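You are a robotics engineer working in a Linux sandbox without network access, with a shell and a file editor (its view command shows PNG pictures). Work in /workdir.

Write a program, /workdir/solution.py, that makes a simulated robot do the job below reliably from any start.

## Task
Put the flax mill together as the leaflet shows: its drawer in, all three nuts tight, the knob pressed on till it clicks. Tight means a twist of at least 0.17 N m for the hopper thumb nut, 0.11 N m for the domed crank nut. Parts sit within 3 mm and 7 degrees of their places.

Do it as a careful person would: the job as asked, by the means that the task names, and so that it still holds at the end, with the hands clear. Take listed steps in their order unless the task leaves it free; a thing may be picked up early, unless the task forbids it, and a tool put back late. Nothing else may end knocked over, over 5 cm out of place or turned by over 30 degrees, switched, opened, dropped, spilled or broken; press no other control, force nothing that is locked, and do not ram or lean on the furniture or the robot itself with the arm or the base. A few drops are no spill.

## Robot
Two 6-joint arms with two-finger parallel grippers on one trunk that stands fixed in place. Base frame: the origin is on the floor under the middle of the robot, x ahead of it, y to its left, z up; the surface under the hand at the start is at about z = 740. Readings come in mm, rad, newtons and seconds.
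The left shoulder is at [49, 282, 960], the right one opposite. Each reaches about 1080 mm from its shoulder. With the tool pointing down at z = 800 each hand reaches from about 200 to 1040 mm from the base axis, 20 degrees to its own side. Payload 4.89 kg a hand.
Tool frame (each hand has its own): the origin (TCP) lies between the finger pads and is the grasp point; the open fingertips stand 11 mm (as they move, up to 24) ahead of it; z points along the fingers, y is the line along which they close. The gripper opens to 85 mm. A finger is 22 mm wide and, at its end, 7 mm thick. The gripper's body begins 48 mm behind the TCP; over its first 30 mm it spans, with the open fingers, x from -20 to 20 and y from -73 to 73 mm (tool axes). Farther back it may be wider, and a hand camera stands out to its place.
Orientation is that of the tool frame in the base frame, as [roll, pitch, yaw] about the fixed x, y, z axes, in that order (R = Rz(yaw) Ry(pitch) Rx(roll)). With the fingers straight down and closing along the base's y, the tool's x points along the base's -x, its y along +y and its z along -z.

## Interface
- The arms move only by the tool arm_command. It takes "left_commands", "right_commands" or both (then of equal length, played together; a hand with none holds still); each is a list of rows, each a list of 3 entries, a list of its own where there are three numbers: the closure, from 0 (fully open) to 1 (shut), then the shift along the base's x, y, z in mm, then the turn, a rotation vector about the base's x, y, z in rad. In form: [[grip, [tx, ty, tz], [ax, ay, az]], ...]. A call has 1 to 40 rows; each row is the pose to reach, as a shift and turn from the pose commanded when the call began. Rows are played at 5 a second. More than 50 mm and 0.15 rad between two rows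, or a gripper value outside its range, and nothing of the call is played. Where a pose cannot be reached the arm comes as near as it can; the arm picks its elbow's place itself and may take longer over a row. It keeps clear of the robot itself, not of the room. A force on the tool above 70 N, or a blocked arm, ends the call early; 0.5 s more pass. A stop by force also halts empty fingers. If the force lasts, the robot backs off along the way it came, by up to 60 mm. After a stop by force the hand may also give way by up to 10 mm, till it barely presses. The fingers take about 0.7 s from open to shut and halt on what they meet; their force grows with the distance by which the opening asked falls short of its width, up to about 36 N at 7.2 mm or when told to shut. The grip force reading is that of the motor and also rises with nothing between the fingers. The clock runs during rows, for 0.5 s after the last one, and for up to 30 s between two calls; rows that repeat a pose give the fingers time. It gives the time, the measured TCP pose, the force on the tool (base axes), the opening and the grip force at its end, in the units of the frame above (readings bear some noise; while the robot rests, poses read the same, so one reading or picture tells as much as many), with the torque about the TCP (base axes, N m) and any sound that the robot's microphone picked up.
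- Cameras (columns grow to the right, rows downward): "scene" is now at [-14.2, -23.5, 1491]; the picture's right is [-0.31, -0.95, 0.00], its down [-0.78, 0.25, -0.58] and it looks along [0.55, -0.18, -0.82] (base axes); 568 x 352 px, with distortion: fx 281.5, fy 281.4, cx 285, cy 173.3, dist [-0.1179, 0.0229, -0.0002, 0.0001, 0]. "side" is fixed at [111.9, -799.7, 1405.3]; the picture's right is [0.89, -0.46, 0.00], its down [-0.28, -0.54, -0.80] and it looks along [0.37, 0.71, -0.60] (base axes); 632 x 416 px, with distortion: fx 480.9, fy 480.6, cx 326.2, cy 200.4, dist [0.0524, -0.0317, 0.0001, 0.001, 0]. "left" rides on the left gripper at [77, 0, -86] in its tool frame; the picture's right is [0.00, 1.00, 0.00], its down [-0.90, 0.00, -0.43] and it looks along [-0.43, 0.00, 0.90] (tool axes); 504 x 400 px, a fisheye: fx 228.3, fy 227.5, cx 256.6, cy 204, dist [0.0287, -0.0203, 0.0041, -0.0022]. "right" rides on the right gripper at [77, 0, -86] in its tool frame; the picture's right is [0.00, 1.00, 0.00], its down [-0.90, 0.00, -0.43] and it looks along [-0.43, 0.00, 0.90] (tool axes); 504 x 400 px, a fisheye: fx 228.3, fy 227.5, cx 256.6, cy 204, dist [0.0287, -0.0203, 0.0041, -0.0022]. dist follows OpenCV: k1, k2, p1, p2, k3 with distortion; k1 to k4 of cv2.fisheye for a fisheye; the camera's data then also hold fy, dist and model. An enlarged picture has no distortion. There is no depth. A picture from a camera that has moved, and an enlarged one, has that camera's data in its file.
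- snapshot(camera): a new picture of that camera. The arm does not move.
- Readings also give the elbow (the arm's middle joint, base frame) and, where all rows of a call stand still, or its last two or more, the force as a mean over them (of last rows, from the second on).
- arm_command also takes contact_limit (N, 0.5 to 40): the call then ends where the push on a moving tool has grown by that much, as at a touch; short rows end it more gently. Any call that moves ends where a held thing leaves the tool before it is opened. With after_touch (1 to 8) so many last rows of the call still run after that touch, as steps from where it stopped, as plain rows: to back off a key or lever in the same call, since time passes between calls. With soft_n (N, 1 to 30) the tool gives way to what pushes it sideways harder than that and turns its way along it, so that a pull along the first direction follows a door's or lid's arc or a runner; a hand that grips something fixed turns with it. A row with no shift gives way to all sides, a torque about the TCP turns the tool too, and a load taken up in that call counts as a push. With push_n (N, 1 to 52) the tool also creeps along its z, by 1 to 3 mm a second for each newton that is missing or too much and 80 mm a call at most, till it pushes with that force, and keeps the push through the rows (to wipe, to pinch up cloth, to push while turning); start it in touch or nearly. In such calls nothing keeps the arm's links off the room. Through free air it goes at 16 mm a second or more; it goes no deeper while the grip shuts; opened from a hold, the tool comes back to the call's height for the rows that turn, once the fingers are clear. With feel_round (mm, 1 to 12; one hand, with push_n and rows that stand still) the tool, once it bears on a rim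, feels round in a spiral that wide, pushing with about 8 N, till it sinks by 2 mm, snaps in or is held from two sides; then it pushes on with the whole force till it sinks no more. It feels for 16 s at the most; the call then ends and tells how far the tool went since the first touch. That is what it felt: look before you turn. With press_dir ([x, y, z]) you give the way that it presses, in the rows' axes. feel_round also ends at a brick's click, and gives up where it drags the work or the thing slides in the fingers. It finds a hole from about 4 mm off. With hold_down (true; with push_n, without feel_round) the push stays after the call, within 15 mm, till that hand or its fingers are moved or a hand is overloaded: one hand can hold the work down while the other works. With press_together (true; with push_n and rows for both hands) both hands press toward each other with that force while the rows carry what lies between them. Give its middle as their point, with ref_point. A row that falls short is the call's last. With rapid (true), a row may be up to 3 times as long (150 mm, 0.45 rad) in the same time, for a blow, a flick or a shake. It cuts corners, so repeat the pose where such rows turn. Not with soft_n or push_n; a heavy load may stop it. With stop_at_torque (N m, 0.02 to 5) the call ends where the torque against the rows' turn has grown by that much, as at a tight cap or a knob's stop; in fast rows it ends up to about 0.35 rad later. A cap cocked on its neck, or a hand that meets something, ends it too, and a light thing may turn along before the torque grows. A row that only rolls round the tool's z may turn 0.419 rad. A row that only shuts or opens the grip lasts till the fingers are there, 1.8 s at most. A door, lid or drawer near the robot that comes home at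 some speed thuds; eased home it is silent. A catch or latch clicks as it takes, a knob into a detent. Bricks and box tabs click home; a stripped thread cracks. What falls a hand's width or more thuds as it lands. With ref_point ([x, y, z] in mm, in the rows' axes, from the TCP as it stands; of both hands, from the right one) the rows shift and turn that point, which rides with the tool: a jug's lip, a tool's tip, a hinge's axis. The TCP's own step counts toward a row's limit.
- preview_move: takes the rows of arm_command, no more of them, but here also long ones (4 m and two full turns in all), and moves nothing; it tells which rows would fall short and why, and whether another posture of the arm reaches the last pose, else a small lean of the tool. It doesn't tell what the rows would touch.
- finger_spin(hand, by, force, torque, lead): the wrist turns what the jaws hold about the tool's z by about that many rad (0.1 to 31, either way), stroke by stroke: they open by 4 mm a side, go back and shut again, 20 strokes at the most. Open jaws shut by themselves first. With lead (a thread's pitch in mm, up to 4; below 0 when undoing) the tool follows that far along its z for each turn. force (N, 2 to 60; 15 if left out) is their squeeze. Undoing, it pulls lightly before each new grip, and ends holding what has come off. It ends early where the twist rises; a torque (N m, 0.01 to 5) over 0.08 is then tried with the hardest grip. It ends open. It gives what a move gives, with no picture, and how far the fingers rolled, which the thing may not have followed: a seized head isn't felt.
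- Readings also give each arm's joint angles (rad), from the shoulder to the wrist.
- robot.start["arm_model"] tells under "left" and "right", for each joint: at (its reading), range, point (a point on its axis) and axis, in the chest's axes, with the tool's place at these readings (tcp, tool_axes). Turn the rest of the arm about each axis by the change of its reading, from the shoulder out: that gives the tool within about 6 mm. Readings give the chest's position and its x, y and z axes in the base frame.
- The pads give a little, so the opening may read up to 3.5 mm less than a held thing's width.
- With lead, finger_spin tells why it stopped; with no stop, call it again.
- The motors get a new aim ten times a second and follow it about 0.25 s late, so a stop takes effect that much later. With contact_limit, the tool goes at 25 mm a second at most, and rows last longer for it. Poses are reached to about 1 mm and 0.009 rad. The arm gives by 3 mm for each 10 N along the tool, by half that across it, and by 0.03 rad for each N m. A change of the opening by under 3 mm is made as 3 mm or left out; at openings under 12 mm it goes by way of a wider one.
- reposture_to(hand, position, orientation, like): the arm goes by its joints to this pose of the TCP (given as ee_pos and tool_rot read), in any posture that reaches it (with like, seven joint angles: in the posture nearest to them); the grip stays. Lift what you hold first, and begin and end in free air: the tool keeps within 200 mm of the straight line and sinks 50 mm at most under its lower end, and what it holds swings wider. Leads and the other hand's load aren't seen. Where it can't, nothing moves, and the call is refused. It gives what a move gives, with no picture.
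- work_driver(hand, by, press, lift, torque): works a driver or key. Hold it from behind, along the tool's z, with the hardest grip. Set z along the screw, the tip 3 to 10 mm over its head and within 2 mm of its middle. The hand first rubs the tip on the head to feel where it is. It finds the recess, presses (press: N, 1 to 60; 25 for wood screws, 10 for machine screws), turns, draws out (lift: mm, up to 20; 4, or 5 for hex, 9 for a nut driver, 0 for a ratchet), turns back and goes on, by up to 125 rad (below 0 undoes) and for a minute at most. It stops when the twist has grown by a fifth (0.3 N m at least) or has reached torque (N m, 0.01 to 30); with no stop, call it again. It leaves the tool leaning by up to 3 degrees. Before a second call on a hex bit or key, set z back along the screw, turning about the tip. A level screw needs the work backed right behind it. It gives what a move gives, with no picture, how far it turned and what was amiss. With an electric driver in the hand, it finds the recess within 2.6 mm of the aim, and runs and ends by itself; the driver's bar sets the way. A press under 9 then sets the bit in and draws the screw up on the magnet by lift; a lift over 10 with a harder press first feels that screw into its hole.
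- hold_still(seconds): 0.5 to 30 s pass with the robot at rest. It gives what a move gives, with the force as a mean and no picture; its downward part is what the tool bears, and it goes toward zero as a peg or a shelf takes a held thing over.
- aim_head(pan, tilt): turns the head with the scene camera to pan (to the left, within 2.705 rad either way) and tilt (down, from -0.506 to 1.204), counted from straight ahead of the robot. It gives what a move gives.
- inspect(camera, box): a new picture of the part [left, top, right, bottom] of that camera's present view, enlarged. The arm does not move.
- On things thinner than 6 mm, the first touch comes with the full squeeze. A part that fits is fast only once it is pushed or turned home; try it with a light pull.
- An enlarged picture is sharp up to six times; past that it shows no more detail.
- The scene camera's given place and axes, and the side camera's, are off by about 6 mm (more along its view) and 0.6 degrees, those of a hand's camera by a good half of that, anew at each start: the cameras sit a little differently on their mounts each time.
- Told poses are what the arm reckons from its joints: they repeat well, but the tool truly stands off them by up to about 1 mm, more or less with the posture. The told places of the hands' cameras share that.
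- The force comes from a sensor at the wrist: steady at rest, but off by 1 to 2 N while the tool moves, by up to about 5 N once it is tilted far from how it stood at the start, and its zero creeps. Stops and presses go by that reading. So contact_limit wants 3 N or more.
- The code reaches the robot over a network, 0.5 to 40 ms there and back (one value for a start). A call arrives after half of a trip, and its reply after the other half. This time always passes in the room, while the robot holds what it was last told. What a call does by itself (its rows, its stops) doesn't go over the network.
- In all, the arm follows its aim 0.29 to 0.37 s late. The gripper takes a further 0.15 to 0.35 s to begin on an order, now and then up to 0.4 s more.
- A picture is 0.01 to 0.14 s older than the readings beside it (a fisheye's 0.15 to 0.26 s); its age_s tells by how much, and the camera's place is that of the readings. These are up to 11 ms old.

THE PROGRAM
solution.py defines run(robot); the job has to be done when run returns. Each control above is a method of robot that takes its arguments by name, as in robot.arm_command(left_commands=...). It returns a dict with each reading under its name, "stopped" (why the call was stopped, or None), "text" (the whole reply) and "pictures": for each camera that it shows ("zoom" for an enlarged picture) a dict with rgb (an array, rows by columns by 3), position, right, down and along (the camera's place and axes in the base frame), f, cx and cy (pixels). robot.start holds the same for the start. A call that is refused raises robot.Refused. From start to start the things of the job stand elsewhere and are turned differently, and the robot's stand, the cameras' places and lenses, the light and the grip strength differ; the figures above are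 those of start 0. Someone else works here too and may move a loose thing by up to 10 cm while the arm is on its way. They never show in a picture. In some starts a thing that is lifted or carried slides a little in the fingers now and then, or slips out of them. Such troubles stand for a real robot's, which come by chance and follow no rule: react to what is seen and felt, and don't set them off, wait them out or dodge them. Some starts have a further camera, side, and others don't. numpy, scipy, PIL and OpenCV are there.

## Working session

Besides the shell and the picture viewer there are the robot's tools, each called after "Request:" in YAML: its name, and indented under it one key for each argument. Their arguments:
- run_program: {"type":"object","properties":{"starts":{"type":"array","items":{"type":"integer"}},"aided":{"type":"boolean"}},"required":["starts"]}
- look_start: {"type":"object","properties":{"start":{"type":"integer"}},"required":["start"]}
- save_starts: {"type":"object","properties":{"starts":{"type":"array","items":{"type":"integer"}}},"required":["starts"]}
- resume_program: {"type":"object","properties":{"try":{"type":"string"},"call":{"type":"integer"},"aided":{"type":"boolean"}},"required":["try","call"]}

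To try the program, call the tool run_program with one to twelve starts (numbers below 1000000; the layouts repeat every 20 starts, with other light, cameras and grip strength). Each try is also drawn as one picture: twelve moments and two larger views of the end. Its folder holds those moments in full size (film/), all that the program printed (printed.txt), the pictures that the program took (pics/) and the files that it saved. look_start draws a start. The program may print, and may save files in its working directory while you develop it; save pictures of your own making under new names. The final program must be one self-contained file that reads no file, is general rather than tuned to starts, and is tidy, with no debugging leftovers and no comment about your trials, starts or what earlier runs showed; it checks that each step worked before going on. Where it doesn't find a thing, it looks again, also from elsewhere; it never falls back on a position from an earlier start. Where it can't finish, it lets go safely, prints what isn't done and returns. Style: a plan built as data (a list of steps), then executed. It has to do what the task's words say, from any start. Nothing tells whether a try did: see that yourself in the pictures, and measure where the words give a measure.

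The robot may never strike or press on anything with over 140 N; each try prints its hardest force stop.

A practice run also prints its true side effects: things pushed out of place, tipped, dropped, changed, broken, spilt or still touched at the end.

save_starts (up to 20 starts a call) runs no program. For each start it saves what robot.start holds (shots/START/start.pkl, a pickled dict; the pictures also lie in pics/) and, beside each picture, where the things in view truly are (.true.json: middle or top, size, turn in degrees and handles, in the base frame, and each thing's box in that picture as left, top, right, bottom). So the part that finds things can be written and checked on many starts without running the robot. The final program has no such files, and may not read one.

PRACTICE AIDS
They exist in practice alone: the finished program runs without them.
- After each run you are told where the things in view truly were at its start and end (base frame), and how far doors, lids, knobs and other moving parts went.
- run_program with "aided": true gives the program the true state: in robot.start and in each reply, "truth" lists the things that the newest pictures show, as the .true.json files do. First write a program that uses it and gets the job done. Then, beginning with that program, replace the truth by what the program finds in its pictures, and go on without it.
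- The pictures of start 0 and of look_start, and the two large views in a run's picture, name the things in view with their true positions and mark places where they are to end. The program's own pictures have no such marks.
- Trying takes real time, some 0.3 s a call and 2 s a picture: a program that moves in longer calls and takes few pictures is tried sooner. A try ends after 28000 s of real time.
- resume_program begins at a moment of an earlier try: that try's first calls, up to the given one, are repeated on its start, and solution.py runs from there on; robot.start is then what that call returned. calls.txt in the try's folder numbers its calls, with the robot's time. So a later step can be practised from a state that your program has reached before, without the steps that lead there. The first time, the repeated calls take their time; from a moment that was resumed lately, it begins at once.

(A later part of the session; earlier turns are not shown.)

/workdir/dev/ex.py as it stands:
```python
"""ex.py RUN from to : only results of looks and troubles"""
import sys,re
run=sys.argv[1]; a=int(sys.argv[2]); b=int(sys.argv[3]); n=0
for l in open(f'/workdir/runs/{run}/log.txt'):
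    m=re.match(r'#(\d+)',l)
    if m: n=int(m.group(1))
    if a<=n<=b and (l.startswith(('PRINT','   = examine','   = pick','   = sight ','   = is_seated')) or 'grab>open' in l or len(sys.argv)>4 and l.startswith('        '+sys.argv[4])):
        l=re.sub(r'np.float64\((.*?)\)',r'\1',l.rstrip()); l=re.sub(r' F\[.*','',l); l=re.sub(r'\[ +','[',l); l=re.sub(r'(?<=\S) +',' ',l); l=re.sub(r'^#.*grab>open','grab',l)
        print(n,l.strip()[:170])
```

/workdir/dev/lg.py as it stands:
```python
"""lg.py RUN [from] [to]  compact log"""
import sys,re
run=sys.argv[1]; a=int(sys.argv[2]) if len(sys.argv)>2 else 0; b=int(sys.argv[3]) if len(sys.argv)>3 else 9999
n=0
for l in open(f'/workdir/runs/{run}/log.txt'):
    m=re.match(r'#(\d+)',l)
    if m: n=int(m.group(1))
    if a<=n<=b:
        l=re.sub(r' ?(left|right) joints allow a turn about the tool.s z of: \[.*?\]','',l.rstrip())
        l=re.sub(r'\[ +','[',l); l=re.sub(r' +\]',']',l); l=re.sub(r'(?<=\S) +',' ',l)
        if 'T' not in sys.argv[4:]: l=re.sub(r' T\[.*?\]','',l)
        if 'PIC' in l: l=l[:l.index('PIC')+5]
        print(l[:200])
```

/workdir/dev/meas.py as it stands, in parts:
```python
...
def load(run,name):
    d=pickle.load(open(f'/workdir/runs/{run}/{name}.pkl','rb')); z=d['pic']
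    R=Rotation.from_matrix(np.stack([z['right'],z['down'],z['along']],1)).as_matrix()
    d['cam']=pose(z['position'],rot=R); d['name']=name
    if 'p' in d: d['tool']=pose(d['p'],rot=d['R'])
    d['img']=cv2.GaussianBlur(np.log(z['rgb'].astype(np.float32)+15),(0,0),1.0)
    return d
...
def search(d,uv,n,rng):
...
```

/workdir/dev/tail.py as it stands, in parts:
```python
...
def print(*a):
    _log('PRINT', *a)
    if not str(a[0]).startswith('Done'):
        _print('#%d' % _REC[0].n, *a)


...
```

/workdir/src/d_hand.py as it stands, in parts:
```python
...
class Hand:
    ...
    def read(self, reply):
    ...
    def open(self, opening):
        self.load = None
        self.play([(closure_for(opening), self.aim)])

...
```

```bash
cd /workdir/dev && python3 lg.py 029_start12 600 645; cat pm.py; python3 - <<'E'
import pickle
d=pickle.load(open('/workdir/shots/0/start.pkl','rb'))
import numpy as np
np.set_printoptions(precision=3,suppress=True)
for k,v in d['arm_model']['left'].items(): print(k,np.array(v))
print([k for k in d])
E
```

```text
#600 t1108 _run>start_afresh>look_round>overlook PIC l
#601 t1108 _run>start_afresh>look_round>overlook PIC l
#602 t1108 _run>start_afresh>look_round>overlook PIC l
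#603 t1108 _run>start_afresh>look_round>overlook PIC l
#604 t1108 _run>start_afresh>look_round>overlook PIC r
#605 t1108 _run>start_afresh>look_round>overlook PIC r
#606 t1108 _run>start_afresh>look_round>overlook PIC r
#607 t1108 _run>start_afresh>look_round>overlook PIC r
#608 t1111 _run>start_afresh>look_round>overlook L9 [660. 149.9 1189.5] y-0 o84.8 F[-0.8 1.1 -0.3]
#609 t1114 _run>start_afresh>look_round>overlook R9 [660.2 -150. 1190.1] y-0 o85.1 F[-0.5 -0.2 0.3]
#610 t1114 _run>start_afresh>look_round>overlook PIC l
#611 t1114 _run>start_afresh>look_round>overlook PIC l
#612 t1114 _run>start_afresh>look_round>overlook PIC l
#613 t1114 _run>start_afresh>look_round>overlook PIC l
#614 t1114 _run>start_afresh>look_round>overlook PIC r
#615 t1114 _run>start_afresh>look_round>overlook PIC r
#616 t1114 _run>start_afresh>look_round>overlook PIC r
#617 t1114 _run>start_afresh>look_round>overlook PIC r
   = find_mill True MB 234
   = look_round
        leaflet [710.7 37.3 740.] y-2.6 t0.0 ERR [3.1 -0.1 0.] y-0.6 tt0
        body [474.3 54.6 740.] y-160.8 t0.0 ERR [0.3 -0.4 0.] y0.2 tt0
        drawer [434.1 327. 740.] y61.4 t0.0 ERR [0.9 0. 0.] y-0.6 tt0
        hopper [552.6 265.4 740.] y86.4 t0.0 ERR [0.6 1.4 0.] y0.4 tt0
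        cover [607.7 -240.7 740.] y-0.0 t0.0 ERR [-0.3 -0.7 0.] y0.0 tt0
        crank [533.5 -94.3 740.] y-25.5 t0.0 ERR [0.7 1.3 0.] y-1.5 tt0
        ring [365.4 201.3 740.] y-0.0 t0.0 ERR [0.4 0.3 0.] y32.0 tt0
        spindle [336.9 16.7 740.] y-0.0 t0.0 ERR [0.9 -0.3 0.] y-42.0 tt0
        knob [421.3 -225.7 740.] y-0.0 t0.0 ERR [1.3 -0.7 0.] y0.0 tt180
        collar [423.7 -74.4 740.] y-0.0 t0.0 ERR [1.7 0.6 0.] y0.0 tt0
        thumb nut [358.5 452. 740.] y-0.0 t0.0 ERR [0.5 -2. 1.] y0.0 tt90
        domed nut [360.5 -139.9 740.] y-0.0 t0.0 ERR [0.5 -0.9 0.] y0.0 tt0
        thumb nut [520.4 -220.4 740.] y-0.0 t0.0 ERR [0.4 -0.4 0.] y0.0 tt0
STEP 4 drop knob
#618 t1122 cpu5 _run>drop>move_aside>examine>park>travel L10 [400.1 499.5 1090.4] y0 o84.8 F[-0.4 0.2 -1.3]
#619 t1124 _run>drop>move_aside>examine>travel R11 [421.1 -226.3 897.9] y-0 o85.1 F[0.1 0. 0.6]
#620 t1124 _run>drop>move_aside>examine PIC r
#621 t1129 _run>drop>move_aside>examine>travel R21 [421.1 -226. 898.] y150 o85.1 F[0. 0. 0.2]
#622 t1129 _run>drop>move_aside>examine PIC r
   = examine [np.float64(0.23), np.float64(0.23), np.float64(0.22), np.float64(0.21), np.float64(0.44), np.float64(0.44)] knob [419.7 -225.4 772.9] y180.0 t180.0 ERR [-0.3 -0.4 32.9] y0.0 tt180
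#624 t1136 _run>drop>move_aside>travel R13 [434.5 -231.3 802.3] y158 o41.9 F[0.2 1.5 0.5]
#625 t1138 _run>drop>move_aside>grab R4 [434.5 -231.5 766.9] y158 o41.9 F[0.6 1.2 0.5] contact=5
#626 t1141 _run>drop>move_aside>grab>open R1 [434.4 -231.5 767.] y158 o27.7 F[0.8 1.4 0.7]
#628 t1147 _run>drop>move_aside>put_down>travel R27 [408.6 -208.9 782.4] y135 o27.7 F[-1.3 -3.4 1.3]
#629 t1148 _run>drop>move_aside>put_down R1 [408.8 -209.1 765.7] y135 o27.7 F[-1.4 -3.7 1.2] contact=4 STOP 1 (right): TOUCH
#630 t1150 _run>drop>move_aside>put_down>release>open R1 [408.7 -209.1 765.8] y135 o41.6 F[-1.5 -3.8 1.4]
#631 t1151 _run>drop>move_aside>put_down R3 [408.8 -208.8 841.5] y135 o41.6 F[-1.7 -3.4 0.8] right hand out of reach, approached as far as the arm can: row 3 (row 3: the arm would meet the robot's bod
#632 t1152 _run>drop>move_aside>put_down R1 [408.9 -208.7 841.5] y135 o41.6 F[-1.7 -3.4 1.] right hand out of reach, approached as far as the arm can: row 1 (row 1: the arm would meet the robot's body
PRINT drop knob: the right hand did not get there: out of reach.
#633 t1153 _run>start_afresh>let_go L1 [400.2 499.6 1090.5] y0 o84.8 F[-1.5 0.3 -0.7] contact=30
#634 t1154 _run>start_afresh>let_go R1 [408.9 -208.8 841.5] y135 o41.6 F[-1.6 -3.2 1.] contact=30 right hand out of reach, approached as far as the arm can: row 1 (row 1: the arm would meet the robot'
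#635 t1156 _run>start_afresh>look_round>overlook R34 [509.9 -203. 794.8] y124 o67.7 F[27.2 5.9 -0.5] right hand out of reach, approached as far as the arm can: row 1 (row 1: the arm would meet the rob
PRINT drop knob: the right hand did not get there: stopped in row 2 (right hand): the force on the tool passed its limit at 355 N (the readings are from after the stop); the commanded pose is now the 
#636 t1158 _run>start_afresh>let_go L1 [402.7 500. 1089.1] y0 o84.8 F[0.6 0.6 -1.2] contact=30 the right forearm leant on something, up to 593 N | hardest press of base, trunk or arm so far: 588 N | s
#637 t1159 _run>start_afresh>let_go R3 [526.9 -211.4 794.7] y120 o84.8 F[7.4 -6.9 -16.8] contact=30 the right forearm leant on something, up to 631 N | hardest press of base, trunk or arm so far: 629 
#638 t1160 _run>start_afresh>look_round>overlook R35 [529.6 -207.8 797.2] y119 o85.1 F[-1.8 -4.8 0.1] right hand out of reach, approached as far as the arm can: row 1 (row 1: joint 5 at its end (1 is 
PRINT drop knob: the right hand did not get there: stopped in row 1 (right hand): the arm was blocked (forearm on something outside); the commanded pose is now the measured one.
#639 t1161 _run>start_afresh>let_go L1 [401.1 499.8 1089.] y-0 o84.8 F[-0.6 0.3 -0.9] contact=30 the right forearm leant on something, up to 4 N | hardest press of base, trunk or arm so far: 629 N | s
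#640 t1162 _run>start_afresh>let_go R3 [526.5 -209.5 795.6] y120 o85.1 F[-1.2 -4.5 1.2] contact=30 hardest press of base, trunk or arm so far: 629 N | stops so far: 5, the hardest at 355 N | STOP 1 (r
#641 t1163 _run>start_afresh>look_round>overlook R35 [527.5 -210.9 891.1] y118 o85.1 F[-1.5 -4.2 0.9] right hand out of reach, approached as far as the arm can: row 3 (row 3: the arm would meet the ro
#642 t1169 _run>start_afresh>look_round>overlook R25 [520. -239.7 1190.] y0 o85.1 F[-0.5 -0.4 0.2] hardest press of base, trunk or arm so far: 629 N | stops so far: 5, the hardest at 355 N
#643 t1172 _run>start_afresh>look_round>overlook L13 [518.9 239.6 1189.7] y-0 o84.8 F[-0.7 0.6 -1.1] hardest press of base, trunk or arm so far: 629 N | stops so far: 5, the hardest at 355 N
#644 t1172 _run>start_afresh>look_round>overlook PIC l
#645 t1172 _run>start_afresh>look_round>overlook PIC l
from meas import *
from functools import lru_cache
class D(dict): __getattr__=dict.__getitem__
def body(p):
    H=p.H
    S=[Block('wood',(-82,82),(-p.Y,p.Y),(0,H)),
       Lathe('wood',[(p.pr,H-p.dep,0),(p.pr,H-p.pc,0),(p.pr+p.pc,H),(p.pr+p.pc,H+1,0)],hollow=True),
       Block('wood',(-p.nw,p.nw),(-p.nl,p.nl),(H-p.dep,H),hollow=True),
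       Block('wood',(-p.sw,p.sw),(-p.Y,40),(p.s0,p.s1),hollow=True),
       Lathe('steel',[(p.pinr,H-p.dep-1,0),(p.pinr,p.pinh-1.4,0),(p.pint,p.pinh)])]
    for k in(-1,1):
        S.append(Lathe('steel',[(p.sr,H-1,0),(p.sr,p.top-1,0),(p.st,p.top)],pose([k*p.sx,0,0])))
        for m in(-1,1): S.append(Lathe('wood',[(p.hr,H-p.dep-8,0),(p.hr,H-p.dep)],pose([k*p.ho,m*p.ho,0]),hollow=True))
    sh=Shape(*S)
    P=sh.allrows[:,0]; outer=((abs(P[:,0])>82-.01)*1+(abs(P[:,1])>p.Y-.01)+(P[:,2]>H-.01)+(P[:,2]<.01))>=2
    sh.real&=~outer
    return sh
def bore(r,c,h,low=-1): return Lathe('x',[(r,low,0),(r,h-c),(r+c,h),(r+c,h+1,0)],hollow=True)
def cover(p): return Shape(Lathe('wood',[(p.R,0.5,0),(p.R,p.h-p.c),(p.R-p.c,p.h)]),bore(p.r,p.ci,p.h))
def ring(p): return Shape(Lathe('s',[(p.R,0.5,0),(p.R,p.h-p.c),(p.R-p.c,p.h)]),Block('s',(-p.w,p.w),(-p.l,p.l),(p.z0,p.lh)),Lathe('s',[(p.rb,-.01,0),(p.r,p.h),(p.r,p.h+1,0)],hollow=True))
def bush(p): return Shape(Lathe('b',[(p.rs,0.5,0),(p.rs,p.z1,0),(p.R,p.z1+.01),(p.R,p.h-p.c),(p.R-p.c,p.h)]),bore(p.r,p.ci,p.h))
def collar(p): return Shape(Lathe('b',[(p.R,0.8,0),(p.R,p.h-1,0),(p.rt,p.h)]),bore(p.r,p.ci,p.h))
def nut(p): return Shape(Lathe('b',[(p.rs,0.5,0),(p.rs,p.z1,0),(p.R,p.z1+.01),(p.R,p.h-1,0),(p.rt,p.h)]),bore(p.r,p.ci,p.h))
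def dome(p): return Shape(Lathe('b',[(p.rb,0.3,0),(p.rb,p.z0,0),(p.R,p.z0+.3,0),(p.R,p.z1,0),(p.r2,p.z2,0),(p.r3,p.h,0)]))
def knob(p): return Shape(Lathe('b',[(p.r0,p.z0,0),(p.r0,p.z1,0),(p.rn,p.z2,0),(p.r3,p.z3,0),(p.R,p.z4,0),(p.R,p.z5,0),(p.r6,p.z6,0),(p.rt,p.h,0)]))
def crank(p): return Shape(Lathe('g',[(p.R,0.3,0),(p.R,p.h)]),Lathe('g',[(p.r,0.3,0),(p.r,p.h)],pose([p.L,0,0])),
    Block('g',(0,p.L),(-p.w0,0),(0.3,p.h),frame=turn(z=p.a)),Block('g',(0,p.L),(0,p.w0),(0.3,p.h),frame=turn(z=-p.a)),
    Block('g',(-p.s,p.s),(-p.s,p.s),(0,p.h),hollow=True),Lathe('s',[(p.pr,p.h-1,0),(p.pr,p.top-1,0),(p.pt,p.top)],pose([p.L,0,0])))
def spindle(p): return Shape(Lathe('s',[(p.R,0.3,0),(p.R,2,0),(p.rc,p.zc),(p.r,p.zc+.01,0),(p.r,p.z1,0)]),Block('s',(-p.s,p.s),(-p.s,p.s),(p.z1-3,p.z2)),Lathe('s',[(p.tr,p.z2-1,0),(p.tr,p.h-1,0),(p.tt,p.h)]))
def hopper(p): return Shape(Lathe('g',[(p.R,0.3,0),(p.R,p.h-p.c),(p.R-p.c,p.h)]),Block('g',(-p.L,p.L),(-p.w,p.w),(0.3,p.t)),Lathe('g',[(p.r,-1,0),(p.r,p.h),(p.r,p.h+1,0)],hollow=True),
    Block('g',(-p.sw,p.sw),(-26,26),(p.h-8,p.sh)),Lathe('g',[(p.hr,p.h-12,0),(p.hr,p.hh-.7),(p.hr-.7,p.hh)]),bore(p.br,p.bc,p.hh,20),*[Lathe('g',[(p.wr,-1,0),(p.wr,p.t)],pose([k*p.sx,0,0]),True) for k in(-1,1)])
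def drawer(p): return Shape(Block('w',(-p.w,p.w),(0,p.L),(0.3,p.h)),Block('w',(-p.wi,p.wi),(p.y0,p.y1),(p.f,p.h),hollow=True),Block('r',(-p.W,p.W),(-p.t,0),(0.3,p.H)),
    Lathe('b',[(p.kr,p.t-1,0),(p.kr,p.k0,0),(p.kR,p.k0+.01),(p.kR,p.k1),(p.kt,p.k2)],pose([0,0,p.kz])@turn(x=np.pi/2)))
PM={'mill body':(body,dict(H=78,sx=66,pr=21.5,pc=1.7,nw=6,nl=28,dep=12,pinh=75.3,sw=28.8,s0=10,s1=47.6,hr=3.3,ho=9.3,top=98.5,Y=52,pinr=3.9,pint=2.6,sr=2.9,st=2.0),['body_'+i for i in 'abcdefg']),
'hopper cover':(cover,dict(R=28,c=1.1,r=11.2,ci=1.2,h=9),['cal%d'%i for i in range(8)]),
'burr ring':(ring,dict(R=21,h=22,c=.8,w=5,l=27.3,z0=.5,lh=11,rb=15,r=17.7),['burr_ring_'+i for i in 'ab']),
'flanged bush':(bush,dict(rs=6.8,z1=10,R=10.5,h=21,c=1,r=5.3,ci=.8),['flanged_bush_'+i for i in 'ab']),
'spacer collar':(collar,dict(R=13,h=11,rt=12.4,r=5.3,ci=1),['spacer_collar_'+i for i in 'abc']),
'hopper thumb nut':(nut,dict(rs=7,z1=4.5,R=10.8,h=14,rt=10.3,r=3.1,ci=.9),['hopper_thumb_nut_'+i for i in 'abc']),
'domed crank nut':(dome,dict(rb=8,z0=2,R=11.7,z1=12.5,r2=8,z2=16.5,r3=3,h=18),['domed_crank_nut_'+i for i in 'ab']),
'crank knob':(knob,dict(r0=9.5,z0=.8,z1=4,rn=7.5,z2=8,r3=10.5,z3=13,R=13.8,z4=18,z5=26,r6=10.5,z6=30.5,rt=5.5,h=32.6),['crank_knob_'+i for i in 'abc']),
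'mill crank':(crank,dict(R=10.2,h=8.5,r=8.7,L=72,w0=7,a=0.02,s=3.7,pr=3.2,top=25,pt=2.3),['mill_crank_'+i for i in 'ab']),
'burr spindle':(spindle,dict(R=13.3,rc=7,zc=21,r=5,z1=84,s=3.5,z2=92.5,tr=2.9,tt=2,h=104),['spin_'+i for i in 'abcd']),
'mill hopper':(hopper,dict(R=28,h=52,c=.8,L=78,w=12,t=5,r=25.2,sw=2,sh=51,hr=11,hh=52,br=7.3,bc=.8,wr=3.5,sx=66),['hop_'+i for i in 'abcd']),
'meal drawer':(drawer,dict(w=27.3,L=90,h=35,wi=23,y0=5,y1=85,f=4,W=33,t=10,H=42,kr=4.5,k0=18,kR=8.5,k1=26,kt=6,k2=29,kz=21),['drw_'+i for i in 'abcd'])}
OFF={'mill crank':(-35.3,0),'meal drawer':(0,-30)}
def truepose(t):
    F=pose(t['centre'][:2]+[740],np.radians(t['yaw']))@pose(list(OFF.get(t['name'],(0,0)))+[0]); return list(F[:3,3])+[t['yaw']]
at [0.081 0.398 0.    1.404 1.803 1.572 0.08 ]
range [[-2.967  2.967]
 [-1.658  1.955]
 [ 0.     0.   ]
 [ 0.035  2.862]
 [-1.152  4.765]
 [-2.967  2.967]
 [-3.054  3.054]]
point [[ 60.  420.    0. ]
 [ 48.9 282.4   0. ]
 [ 48.9 282.4   0. ]
 [223.7 399.7 391.7]
 [604.  368.9 301.8]
 [593.8 242.3 301.8]
 [693.5 234.3 201.9]]
axis [[ 0.     0.    -1.   ]
 [ 0.081  0.997  0.   ]
 [ 0.     0.     0.   ]
 [ 0.081  0.997  0.   ]
 [-0.081 -0.997  0.   ]
 [ 0.997 -0.081  0.001]
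 [-0.001 -0.001  1.   ]]
slides [False False False False False False False]
tcp [693.6 234.4  59.9]
tool_axes [[-1.     0.001 -0.001]
 [ 0.001  1.     0.001]
 [ 0.001  0.001 -1.   ]]
['stopped', 'text', 'clock', 'left_ee_pos', 'left_tool_rot', 'left_ft_force', 'left_torque', 'left_opening', 'left_grasp_force', 'left_joint angles', 'left_elbow', 'right_ee_pos', 'right_tool_rot', 'right_ft_force', 'right_torque', 'right_opening', 'right_grasp_force', 'right_joint angles', 'right_elbow', 'chest position', 'chest axes', 'head pan, tilt', 'pictures', 'arm_model']
```

```bash
cd /workdir/dev && for s in 3 11 12 13; do echo == $s; grep -v '^#' ../runs/029_start$s/log.txt | grep -E '^PRINT|STEP' | uniq -c | cut -c1-130 | tr '\n' ';' | sed 's/  */ /g; s/1 STEP/\nSTEP/g; s/PRINT//g'; echo; grep -E 'RESULT|FAILED' ../runs/029_start$s/printed.txt | tr '\n' ';'; done | cut -c1-420
```

```text
== 3
 
STEP 0 find the parts; 
STEP 1 drop domed nut; 1  DROPPED domed nut; 
STEP 1 drop domed nut; 
STEP 2 drop thumb nut; 1  DROPPED thumb nut; 
STEP 2 drop thumb nut; 1  drop thumb nut: the thumb nut could not be picked up.; 
STEP 2 drop thumb nut; 1  drop thumb nut: the thumb nut could not be picked up.; 
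STEP 2 drop thumb nut; 1  drop thumb nut: the thumb nut could not be picked up.; 
STEP 2 drop thumb nut; 1  drop thumb nut: the thumb nut could not be picked up.; 
STEP 3 drop bush; 1  DROPPED bush; 
STEP 3 drop bush; 1  drop bush: the bush is not where it was.; 
STEP 3 drop bush; 1  drop bush: the bush is not where it was.; 
STEP 3 drop bush; 1  drop bush: the bush is not where it was.; 
STEP 3 drop bush; 1  drop bush: the bush is not where it was.; 
STEP 4 drop knob; 1  DROPPED knob; 
STEP 4 drop knob; 
STEP 5 drop collar; 1  DROPPED collar; 
STEP 5 drop collar; 
STEP 6 drop cover; 1  DROPPED cover; 
STEP 6 drop cover; 
STEP 7 drop ring; 1  DROPPED ring; 
STEP 7 drop ring; 
STEP 8 drop spindle; 1  DROPPED spindle; 
STEP 8 drop spindle; 
STEP 9 drop crank; 1  DROPPED crank; 
STEP 9 drop crank; 1  drop crank: the crank is not where it was.; 
STEP 9 drop crank; 1  drop crank: the crank is not where it was.; 
STEP 9 drop crank; 1  drop crank: the crank is not where it was.; 
STEP 9 drop crank; 1  drop crank: the crank is not where it was.; 
STEP 10 drop hopper; 1  DROPPED hopper; 
STEP 10 drop hopper; 
STEP 11 drop drawer; 1  DROPPED drawer; 
STEP 11 drop drawer;
RESULT domed nut tilt 0;FAILED drop thumb nut;FAILED drop bush;RESULT knob tilt 0;RESULT collar tilt 180;RESULT cover tilt 0;RESULT ring tilt 0;RESULT spindle tilt 0;FAILED drop crank;RESULT hopper tilt 0;RESULT drawer tilt 0;== 11
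 
STEP 0 find the parts; 
STEP 1 drop domed nut; 1  drop domed nut: the domed nut has left the fingers.; 
STEP 1 drop domed nut; 1  DROPPED domed nut; 
STEP 1 drop domed nut; 
STEP 2 drop thumb nut; 1  DROPPED thumb nut; 
STEP 2 drop thumb nut; 
STEP 3 drop bush; 1  DROPPED bush; 
STEP 3 drop bush; 1  drop bush: the bush is not where it was.; 
STEP 3 drop bush; 1  drop bush: the bush is not where it was.; 
STEP 3 drop bush; 1  drop bush: the bush is not where it was.; 
STEP 3 drop bush; 1  drop bush: the bush is not where it was.; 
STEP 4 drop knob; 1  DROPPED knob; 
STEP 4 drop knob; 
STEP 5 drop collar; 1  DROPPED collar; 
STEP 5 drop collar; 1  drop collar: the collar is not where it was.; 
STEP 5 drop collar; 1  drop collar: the fingers did not close on the collar.; 
STEP 5 drop collar; 1  drop collar: the fingers did not close on the collar.; 
STEP 5 drop collar; 1  drop collar: the fingers did not close on the collar.; 
STEP 6 drop cover; 1  DROPPED cover; 
STEP 6 drop cover; 
STEP 7 drop ring; 1  DROPPED ring; 
STEP 7 drop ring; 
STEP 8 drop spindle; 1  DROPPED spindle; 
STEP 8 drop spindle; 
STEP 9 drop crank; 1  DROPPED crank; 
STEP 9 drop crank; 
STEP 10 drop hopper; 1  DROPPED hopper; 
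STEP 10 drop hopper; 
STEP 11 drop drawer; 1  DROPPED drawer; 
STEP 11 drop drawer; 1  drop drawer: the fingers did not close on the drawer.; 
STEP 11 drop drawer;
RESULT domed nut tilt 1;RESULT thumb nut tilt 1;FAILED drop bush;RESULT knob tilt 0;FAILED drop collar;RESULT cover tilt 0;RESULT ring tilt 0;RESULT spindle tilt 1;RESULT crank tilt 0;RESULT hopper tilt 0;RESULT drawer tilt 175;== 12
 
STEP 0 find the parts; 
STEP 1 drop domed nut; 1  DROPPED domed nut; 
STEP 1 drop domed nut; 
STEP 2 drop thumb nut; 1  DROPPED thumb nut; 
STEP 2 drop thumb nut; 1  drop thumb nut: the thumb nut could not be picked up.; 
STEP 2 drop thumb nut; 1  drop thumb nut: the thumb nut could not be picked up.; 
STEP 2 drop thumb nut; 
STEP 3 drop bush; 1  DROPPED bush; 
STEP 3 drop bush; 1  drop bush: the bush is not where it was.; 
STEP 3 drop bush; 1  drop bush: the bush is not where it was.; 
STEP 3 drop bush; 1  drop bush: the bush is not where it was.; 
STEP 3 drop bush; 1  drop bush: the bush is not where it was.; 
STEP 4 drop knob; 1  DROPPED knob; 
STEP 4 drop knob; 1  drop knob: the right hand did not get there: out of reach.; 1  drop knob: the right hand did not get there: stopped in row 2 (right hand): the force on the tool passed its limit a; 1  drop knob: the right hand did not get there: stopped in row 1 (right hand): the arm was blocked (forearm on somethin; 
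STEP 4 drop knob; 
STEP 5 drop collar; 1  DROPPED collar; 
STEP 5 drop collar; 
STEP 6 drop cover; 1  DROPPED cover; 
STEP 6 drop cover; 
STEP 7 drop ring; 1  DROPPED ring; 
STEP 7 drop ring; 
STEP 8 drop spindle; 1  DROPPED spindle; 
STEP 8 drop spindle; 1  drop spindle: there is no room for the fingers at the spindle.; 
STEP 8 drop spindle; 1  drop spindle: there is no room for the fingers at the spindle.; 
STEP 8 drop spindle; 
STEP 9 drop crank; 1  DROPPED crank; 
STEP 9 drop crank; 
STEP 10 drop hopper; 1  DROPPED hopper; 
STEP 10 drop hopper; 
STEP 11 drop drawer; 1  DROPPED drawer; 
STEP 11 drop drawer;
RESULT domed nut tilt 1;RESULT thumb nut tilt 1;FAILED drop bush;RESULT knob tilt 0;RESULT collar tilt 180;RESULT cover tilt 0;RESULT ring tilt 0;RESULT spindle tilt 96;RESULT crank tilt 0;RESULT hopper tilt 0;RESULT drawer tilt 0;== 13
 
STEP 0 find the parts; 
STEP 1 drop domed nut; 1  DROPPED domed nut; 
STEP 1 drop domed nut; 
STEP 2 drop thumb nut; 1  DROPPED thumb nut; 
STEP 2 drop thumb nut; 1  drop thumb nut: the thumb nut is not where it was.; 
STEP 2 drop thumb nut; 1  drop thumb nut: the thumb nut is not where it was.; 
STEP 2 drop thumb nut; 1  drop thumb nut: the thumb nut is not where it was.; 
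STEP 2 drop thumb nut; 1  drop thumb nut: the thumb nut is not where it was.; 
STEP 3 drop bush; 1  DROPPED bush; 
STEP 3 drop bush; 1  drop bush: the bush is not where it was.; 
STEP 3 drop bush; 1  drop bush: the fingers did not close on the bush.; 
STEP 3 drop bush; 1  drop bush: the bush is not where it was.; 
STEP 3 drop bush; 
STEP 4 drop knob; 1  DROPPED knob; 
STEP 4 drop knob; 
STEP 5 drop collar; 1  DROPPED collar; 
STEP 5 drop collar; 1  drop collar: there is no room for the fingers at the collar.; 
STEP 5 drop collar; 1  drop collar: there is no room for the fingers at the collar.; 
STEP 5 drop collar; 1  drop collar: there is no room for the fingers at the collar.; 
STEP 5 drop collar; 1  drop collar: there is no room for the fingers at the collar.; 
STEP 6 drop cover; 1  DROPPED cover; 
STEP 6 drop cover; 
STEP 7 drop ring; 1  DROPPED ring; 
STEP 7 drop ring; 
STEP 8 drop spindle; 1  DROPPED spindle; 
STEP 8 drop spindle; 
STEP 9 drop crank; 1  DROPPED crank; 
STEP 9 drop crank; 
STEP 10 drop hopper; 1  DROPPED hopper; 
STEP 10 drop hopper; 
STEP 11 drop drawer; 1  DROPPED drawer; 
STEP 11 drop drawer;
RESULT domed nut tilt 1;FAILED drop thumb nut;RESULT bush tilt 1;RESULT knob tilt 0;FAILED drop collar;RESULT cover tilt 0;RESULT ring tilt 0;RESULT spindle tilt 0;RESULT crank tilt 0;RESULT hopper tilt 0;RESULT drawer tilt 0;
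```

```bash
cd /workdir/dev && python3 ex.py 029_start11 440 590 collar; echo; python3 ex.py 029_start11 880 1000 drawer; echo;  python3 ex.py 029_start12 900 1060 spindle; echo; python3 ex.py 029_start13 600 760 collar | head -20
```

```text
444 = sight True collar [645.2 214.3 740. ] y0.0 t0.0 ERR [-0.8 0.3 0. ] y0.0 tt0
447 = sight True collar [645.5 214.5 740. ] y0.0 t0.0 ERR [-0.5 0.5 0. ] y0.0 tt0
449 grab L1 [645.8 214.4 765.8] y-90 o26.7
450 = pick True score 0.48 collar [645. 214. 740.] y-90.2 t0.0 ERR [-1. -0. 0.] y0.0 tt0 HOLD [-0.5 0.2 20.8]
456 PRINT DROPPED collar
478 collar [644. 319.9 740. ] y-0.0 t0.0 ERR [-1. 1.9 1. ] y0.0 tt158
483 PRINT drop collar: the collar is not where it was.
505 collar [852.1 -165.6 753.2] y92.8 t90.0 ERR [207.1 -483.6 14.2] y0.0 tt158
510 = examine [0.14, 0.14, 0.17, 0.28] collar [866. -158.5 753.2] y96.5 t90.0 ERR [221. -476.5 14.2] y0.0 tt158
515 grab R1 [867.3 -169.8 769.1] y-84 o0.0
516 grab R1 [867.3 -169.8 769.1] y-84 o40.0
516 PRINT drop collar: the fingers did not close on the collar.
538 collar [853.4 -165.6 753.2] y92.8 t90.0 ERR [208.4 -483.6 14.2] y0.0 tt158
543 = examine [0.15, 0.15, 0.21, 0.34] collar [863.8 -158.2 753.2] y95.2 t90.0 ERR [218.8 -476.2 14.2] y0.0 tt158
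548 grab R1 [864.3 -163.5 772.8] y-85 o0.0
549 grab R1 [864.3 -163.5 772.8] y-85 o40.0
549 PRINT drop collar: the fingers did not close on the collar.
571 collar [863.8 -158.2 753.2] y95.2 t90.0 ERR [218.8 -476.2 14.2] y0.0 tt158
576 = examine [0.13, 0.13, 0.24, 0.41] collar [868.3 -152.7 753.2] y95.0 t90.0 ERR [223.3 -470.7 14.2] y0.0 tt158
581 grab R1 [868.2 -153.5 776.4] y-85 o4.0
582 grab R1 [868.2 -153.5 776.4] y-85 o40.0
582 PRINT drop collar: the fingers did not close on the collar.
587 = sight True cover [482.6 -187.9 740. ] y-0.0 t0.0 ERR [1.6 0.1 -0. ] y0.0 tt0
590 = sight True cover [482.3 -188.1 740. ] y0.0 t0.0 ERR [1.3 -0.1 -0. ] y0.0 tt0

880 grab L1 [700.8 462.3 794.4] y90 o56.1
881 = pick True score 0.47 hopper [699.7 462.1 740. ] y-89.8 t0.0 ERR [-1.3 -0.9 -0. ] y0.2 tt0 HOLD [-0.8 -0.2 28.4]
890 = sight True drawer [470.8 235.5 740. ] y14.7 t0.0 ERR [-1.5 -0.6 -0. ] y-0.3 tt0
893 = sight True drawer [470.8 235.8 740. ] y14.7 t0.0 ERR [-1.5 -0.2 0. ] y-0.3 tt0
895 grab L1 [467.3 249.1 770.1] y105 o56.1
896 = pick True score 0.39 drawer [469.4 236.1 740. ] y14.5 t0.0 ERR [-1.9 0. -0. ] y-0.5 tt0 HOLD [-18.4 -0.4 9.1]
902 PRINT DROPPED drawer
924 drawer [456.5 234.3 783.3] y-52.9 t176.0 ERR [-51.7 -40.4 50.3] y179.1 tt175
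929 = examine [0.29, 0.14, 0.13, 0.1, 0.17, 0.09, 0.1, 0.12, 0.13, 0.3] drawer [455.6 234.5 783.3] y-51.3 t176.0 ERR [-52.6 -40.2 50.3] y-179.3 tt175
933 grab L1 [497.6 268.1 772.3] y39 o63.2
934 grab L1 [496.9 268. 772.4] y39 o77.5
934 PRINT drop drawer: the fingers did not close on the drawer.
956 drawer [455.6 234.5 783.3] y-51.3 t176.0 ERR [-51.3 -40.7 50.3] y179.7 tt175
961 = examine [0.3, 0.17, 0.12, 0.1, 0.16, 0.1, 0.14, 0.11, 0.12, 0.26] drawer [455.9 235.4 740. ] y-51.3 t0.0 ERR [-51. -39.7 7. ] y179.7 tt175
964 = sight True drawer [455.9 235.7 740. ] y-51.4 t0.0 ERR [-50.9 -39.4 7. ] y179.6 tt175
967 = sight True drawer [455.4 235.6 740. ] y-51.4 t0.0 ERR [-51.5 -39.5 7. ] y179.6 tt175
969 grab L1 [465.8 244.3 769.7] y39 o56.1
970 = pick True score 0.21 drawer [454.6 235.8 740. ] y-51.5 t0.0 ERR [-51.3 -40.4 7. ] y179.5 tt175 HOLD [-19.2 -0.4 10.7]

904 grab L1 [383.7 34.1 774. ] y26 o9.9
914 = examine [0.36, 0.36, 0.13, 0.11] spindle [359. 7.6 740. ] y-6.4 t0.0 ERR [-32. -37.4 14. ] y-30.4 tt96 (old)
918 = sight True spindle [359.8 8.8 740. ] y16.4 t0.0 ERR [-31.2 -36.2 14. ] y-7.6 tt96 (old)
921 = sight True spindle [359.8 8.4 740. ] y10.6 t0.0 ERR [-31.2 -36.6 14. ] y-13.4 tt96 (old)
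923 grab L1 [359.8 8.9 850.1] y-79 o6.9
924 = pick True score 0.36 spindle [360.7 9.4 740. ] y7.5 t0.0 ERR [-30.3 -35.6 14. ] y-16.5 tt96 (old) HOLD [29.5 37.4 102.1]
930 PRINT DROPPED spindle
952 spindle [710.9 -30.3 754.5] y91.0 t96.3 ERR [319.9 -75.3 28.5] y-23.0 tt96 (old)
957 = examine [0.13, 0.13, 0.32, 0.32] spindle [713.6 -46.7 754.5] y90.6 t96.3 ERR [322.6 -91.7 28.5] y-23.4 tt96 (old)
958 PRINT drop spindle: there is no room for the fingers at the spindle.
980 spindle [713.6 -46.7 754.5] y90.6 t96.3 ERR [322.6 -91.7 28.5] y-23.4 tt96 (old)
985 = examine [0.14, 0.14, 0.32, 0.33] spindle [711.8 -84.6 754.5] y90.4 t96.3 ERR [320.8 -129.6 28.5] y-23.6 tt96 (old)
986 PRINT drop spindle: there is no room for the fingers at the spindle.
1008 spindle [364.7 31.2 754.5] y-119.1 t96.3 ERR [-26.3 -13.8 28.5] y36.9 tt96 (old)
1013 = examine [0.11, 0.11, 0.19, 0.3] spindle [374.1 26.1 754.5] y-119.7 t96.3 ERR [-16.9 -18.9 28.5] y36.3 tt96 (old)
1017 grab R1 [348.2 -18.9 768.2] y60 o9.9
1026 = examine [0.36, 0.36, 0.12, 0.11] spindle [340.5 -19.9 740. ] y174.9 t0.0 ERR [-50.5 -64.9 14. ] y-29.1 tt96 (old)
1030 = sight True spindle [341.6 -18.8 740. ] y-177.4 t0.0 ERR [-49.4 -63.8 14. ] y-21.4 tt96 (old)
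1033 = sight True spindle [341.4 -18.6 740. ] y176.1 t0.0 ERR [-49.6 -63.6 14. ] y-27.9 tt96 (old)
1035 grab L1 [341.6 -18.6 850.1] y-94 o6.9
1036 = pick True score 0.38 spindle [342.2 -18.6 740. ] y-176.6 t0.0 ERR [-48.8 -63.6 14. ] y-20.6 tt96 (old) HOLD [67. 44.9 102. ]
1046 = sight True crank [532.9 -95.6 740. ] y-24.0 t0.0 ERR [0.2 0.1 0. ] y-0.0 tt0 (old)
1049 = sight True crank [532.4 -95.8 740. ] y-23.9 t0.0 ERR [-0.3 -0.1 0. ] y0.1 tt0 (old)
1051 grab R1 [556.3 -106.4 765.9] y-24 o13.5
1052 = pick True score 0.36 crank [532.7 -95.8 740. ] y-24.4 t0.0 ERR [-0.1 -0.2 0. ] y-0.4 tt0 (old) HOLD [-9.4 0.3 13.9]
1058 PRINT DROPPED crank

600 grab L1 [406.5 -48. 761.8] y-60 o58.1
601 = pick True score 0.46 cover [407.4 -47.1 740. ] y-60.2 t0.0 ERR [0.4 0.9 -0. ] y0.0 tt0 HOLD [-0.2 0.4 16.8]
607 PRINT DROPPED cover
629 collar [630.5 499.2 753.2] y-63.3 t90.0 ERR [-203.5 -65.8 16.2] y0.0 tt90
634 = examine [0.51, 0.51] cover [377.8 -62.7 740. ] y0.0 t0.0 ERR [0.8 0.3 -0. ] y0.0 tt0
638 = sight True cover [377.9 -61.7 740. ] y0.0 t0.0 ERR [0.9 1.3 -0. ] y0.0 tt0
641 = sight True cover [377.5 -61.4 740. ] y0.0 t0.0 ERR [0.5 1.6 -0. ] y0.0 tt0
643 grab L1 [377.3 -61.6 761.1] y-60 o56.2
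644 = pick True score 0.47 cover [378.1 -60.9 740. ] y-59.9 t0.0 ERR [0.1 1.1 -0. ] y0.0 tt0 HOLD [-0.7 0.4 16.1]
653 = sight True ring [421.6 150.4 740. ] y86.1 t0.0 ERR [1.6 0.4 -0. ] y0.1 tt0
656 = sight True ring [421.4 150.6 740. ] y85.6 t0.0 ERR [1.4 0.6 0. ] y-0.4 tt0
658 grab L1 [421.4 151. 775.9] y-94 o42.5
659 = pick True score 0.32 ring [422.5 150.1 740. ] y87.5 t0.0 ERR [1.5 1.1 0. ] y1.5 tt0 HOLD [-2. -0.2 24.9]
665 PRINT DROPPED ring
687 collar [630.5 499.2 753.2] y-63.3 t90.0 ERR [-203.5 -65.8 16.2] y0.0 tt90
692 = examine [0.21, 0.21, 0.16, 0.15, 0.4, 0.39] ring [394.1 336. 762.3] y-73.0 t180.0 ERR [0.1 -0. 22.3] y1.0 tt180
696 grab L1 [404.8 339.6 762.4] y17 o42.5
705 = examine [0.43, 0.43, 0.16, 0.18, 0.23, 0.23] ring [409.7 350.6 740. ] y-42.6 t0.0 ERR [0.7 0.6 -0. ] y2.4 tt0
708 = sight True ring [409.9 351.1 740. ] y-44.7 t0.0 ERR [0.9 1.1 0. ] y0.3 tt0
711 = sight True ring [409.3 350.6 740. ] y-44.7 t0.0 ERR [0.3 0.6 0. ] y0.3 tt0
```

```bash
cd /workdir/dev && cat s3.py; python3 lg.py 029_start11 478 484 | grep -v '^ ' ; python3 lg.py 029_start13 400 560 | grep -E 'PRINT|short|examine|collar' | cut -c1-190 | head -40; python3 s3.py 029_start11 481 483 510 543
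```

```text
from rec import *
import sys
r=Rec(sys.argv[1])
ims=[]
for n in map(int,sys.argv[2:]):
    p=r.pic(n); im=cv2.resize((255*(p['rgb'][...,::-1]/255.)**0.8).astype(np.uint8),(330,330),interpolation=cv2.INTER_AREA)
    ims.append(label(im.copy(),n))
sheet(ims,'/workdir/pics/s3.png',4)
#478 t693 _run>start_afresh>look_round>overlook PIC r
STEP 5 drop collar
#479 t705 cpu9 _run>drop>move_aside>examine>park>travel R10 [400. -499.7 1089.2] y-0 o85.2 F[-0.4 0.5 -0.9]
#480 t707 _run>drop>move_aside>examine>travel L10 [644. 320.2 897.8] y30 o85.2 F[0.5 0.1 0.5]
#481 t707 _run>drop>move_aside>examine PIC l
#482 t712 _run>drop>move_aside>examine>travel L21 [644.4 319.9 898.2] y-120 o85.2 F[0.8 0.1 0.3]
#483 t712 _run>drop>move_aside>examine PIC l
PRINT drop collar: the collar is not where it was.
#484 t716 _run>start_afresh>let_go L1 [644.4 319.9 898.2] y-120 o85.2 F[0.7 0.1 0.2] contact=30
PRINT DROPPED knob
        collar [509.3 157. 740.] y-0.0 t0.0 ERR [1.3 -0. 0.] y0.0 tt0
#430 t651 cpu4 _run>drop>move_aside>examine>park>travel L10 [399.8 500.1 1090.2] y0 o85.0 F[-0.3 -0.9 -1.]
#431 t654 _run>drop>move_aside>examine>travel R10 [543.6 -365.9 897.8] y-30 o85.0 F[0. 0.5 0.2]
#432 t654 _run>drop>move_aside>examine PIC r
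#433 t659 _run>drop>move_aside>examine>travel R21 [544.5 -366. 897.9] y120 o85.0 F[-0.5 0.5 0.7]
#434 t659 _run>drop>move_aside>examine PIC r
   = examine [np.float64(0.23), np.float64(0.23), np.float64(0.31), np.float64(0.32), np.float64(0.21), np.float64(0.21)] knob [546.4 -346.2 754.1] y-96.6 t90.0 ERR [2.4 17.8 24.1] y0.0 tt76
#444 t683 _run>drop>move_aside>examine>travel R11 [540.6 -360.3 910.] y60 o84.6 F[0.3 0.3 0.5]
#445 t683 _run>drop>move_aside>examine PIC r
#446 t688 _run>drop>move_aside>examine>travel R21 [539.8 -360.3 897.8] y-90 o84.6 F[0.5 1.2 0.3]
#447 t688 _run>drop>move_aside>examine PIC r
   = examine [np.float64(0.43), np.float64(0.43), np.float64(0.19), np.float64(0.18), np.float64(0.19), np.float64(0.19)] knob [540.2 -364. 740.] y180.0 t0.0 ERR [0.2 1. -0.] y0.0 tt0
STEP 5 drop collar
      match collar 0.46 moved [-0.5 1.1 0.]
   = sight True collar [508.8 158.1 740.] y-0.0 t0.0 ERR [0.8 1.1 0.] y0.0 tt0
      match collar 0.49 moved [-0.9 -0.1 0.]
   = sight True collar [507.8 157.9 740.] y-0.0 t0.0 ERR [-0.2 0.9 0.] y0.0 tt0
      match collar 0.47 moved [0.4 0.7 0.]
   = pick True score 0.51 collar [508.3 158.7 740.] y-30.0 t0.0 ERR [0.3 0.7 0.] y0.0 tt0 HOLD [-0.1 0.1 21.]
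PRINT DROPPED collar
        collar [607.2 481.1 753.2] y-56.3 t90.0 ERR [-226.8 -83.9 16.2] y0.0 tt90
STEP 5 drop collar
#501 t759 cpu8 _run>drop>move_aside>examine>park>travel R10 [400. -499.5 1089.4] y-0 o84.6 F[0.3 0. 0.8]
#502 t762 _run>drop>move_aside>examine>travel L12 [610.4 476.8 897.5] y30 o85.0 F[0.3 -0.4 -1.]
#503 t762 _run>drop>move_aside>examine PIC l
#504 t767 _run>drop>move_aside>examine>travel L21 [610.8 476.4 897.6] y-120 o85.0 F[-0.1 -0.7 -0.9]
#505 t767 _run>drop>move_aside>examine PIC l
   = examine [np.float64(0.07), np.float64(0.07), np.float64(0.27), np.float64(0.18)] collar [634. 501.1 753.2] y-61.2 t90.0 ERR [-200. -63.9 16.2] y0.0 tt90
PRINT drop collar: there is no room for the fingers at the collar.
        collar [634. 501.1 753.2] y-61.2 t90.0 ERR [-200. -63.9 16.2] y0.0 tt90
STEP 5 drop collar
#529 t793 cpu4 _run>drop>move_aside>examine>park>travel R10 [399.9 -499.7 1090.] y0 o84.6 F[1.1 0.6 0.]
#530 t797 _run>drop>move_aside>examine>travel L17 [636.8 496.5 898.2] y120 o85.0 F[0.1 -0.1 -2.]
#531 t797 _run>drop>move_aside>examine PIC l
#532 t800 _run>drop>move_aside>examine>travel L10 [636.8 496.4 898.2] y180 o85.0 F[0.5 -0.3 -2.]
#533 t800 _run>drop>move_aside>examine PIC l
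   = examine [np.float64(0.21), np.float64(0.21), np.float64(0.28), np.float64(0.22)] collar [629.6 495.8 753.2] y-60.7 t90.0 ERR [-204.4 -69.2 16.2] y0.0 tt90
PRINT drop collar: there is no room for the fingers at the collar.
        collar [547.4 465.3 753.2] y-148.3 t90.0 ERR [-286.6 -99.7 16.2] y0.0 tt90
```

View /workdir/pics/s3.png

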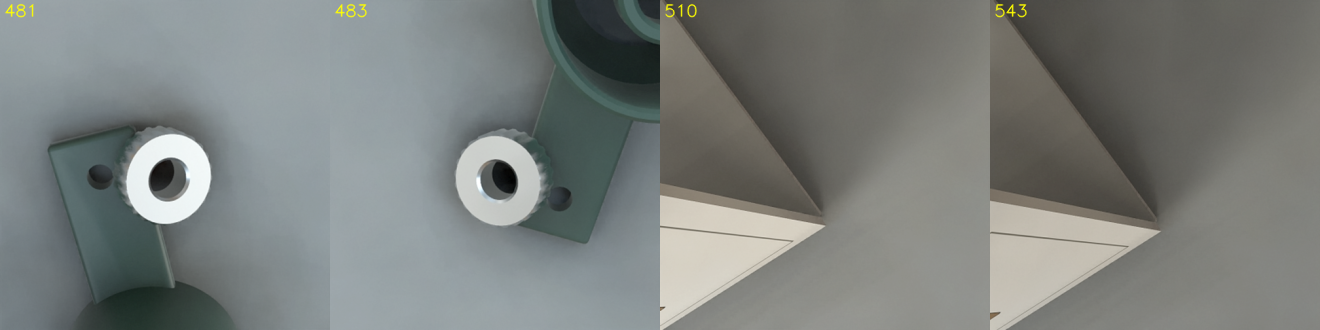

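```bash
cd /workdir/dev && cat > sl.py <<'E'
"""natural slips and how they ended"""
import glob,re,sys,os
for d in sorted(glob.glob('/workdir/runs/0*')):
    if not os.path.exists(d+'/log.txt') or os.path.basename(d)[:3]<sys.argv[1]: continue
    L=open(d+'/log.txt').read().split('\n'); last=''
    for i,l in enumerate(L):
        if l.startswith('#'): last=l
        m=re.search(r'PRINT.*the (.*?) (has left the fingers|sits askew)',l)
        if m:
            k=m.group(1); nx=[x for x in L[i:] if x.startswith('        '+k+' ')][:2 if k=='thumb nut' else 1]
            pos=re.search(r'[LR]\d+ (\[.*?\])',last)
            print(os.path.basename(d),last.split()[0],last.split()[2][-28:],k,m.group(2)[:8],pos and pos.group(1),'->',[re.sub(r' +',' ',re.sub(r' y\S+ t\S+ ERR.* tt',' tt',x.strip()[len(k):])) for x in nx])
E
python3 sl.py 017 | cut -c1-210
```

```text
020_start13 #202 lower>sight_load spindle sits ask None -> [' [ 661.1 149.6 1079.4] tt0']
020_start19 #235 inspect_host>travel crank has left [336.1   7.8 953.2] -> [' [ 386.8 -109.2 740. ] tt169']
020_start9 #102 lower>sight_load spindle sits ask None -> [' [ 654.1 -149.6 1074.4] tt3']
020_start9 #267 inspect_host>travel domed nut has left [ 640.  -171.6  959.2] -> [' [ 791.9 -461.2 740. ] tt180']
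027_start19 #144 inspect_host>travel hopper has left [513.9 315.2 844. ] -> [' [523.1 324.7 740. ] tt0']
027_start20 #49 inspect_host>travel drawer has left [468.1 157.2 892.1] -> [' [410.5 156.6 740. ] tt0']
027_start20 #229 inspect_host>travel thumb nut has left [518.3  19.3 954.3] -> [' [ 604.4 -175.9 826. ] tt0', ' [522.5 23.5 740. ] tt0']
027_start22 #293 inspect_host>travel domed nut has left [ 322.  -140.   817.4] -> [' [ 359.6 -153.3 751.9] tt90']
027_start22 #574 move_aside>put_down>travel domed nut has left [385.  -33.5 963.2] -> [' [ 453. -146.8 740. ] tt0']
027_start25 #389 inspect_host>travel cover has left [ 390.  -226.2  937.6] -> [' [ 392.9 -218.7 740. ] tt0']
027_start30 #268 inspect_host>travel crank has left [373.9  31.9 816.1] -> [' [362.6 46.5 740. ] tt0']
027_start9 #73 inspect_host>travel ring has left [761.3 185.  898.5] -> [' [756.6 200.1 740. ] tt0']
027_start9 #190 inspect_host>travel hopper has left [668.7 234.3 844.6] -> [' [672.2 305.7 740. ] tt0']
029_start11 #49 _run>drop>travel domed nut has left [ 584.3 -231.4  888.3] -> [' [ 627.6 -369.5 751.9] tt90']
```

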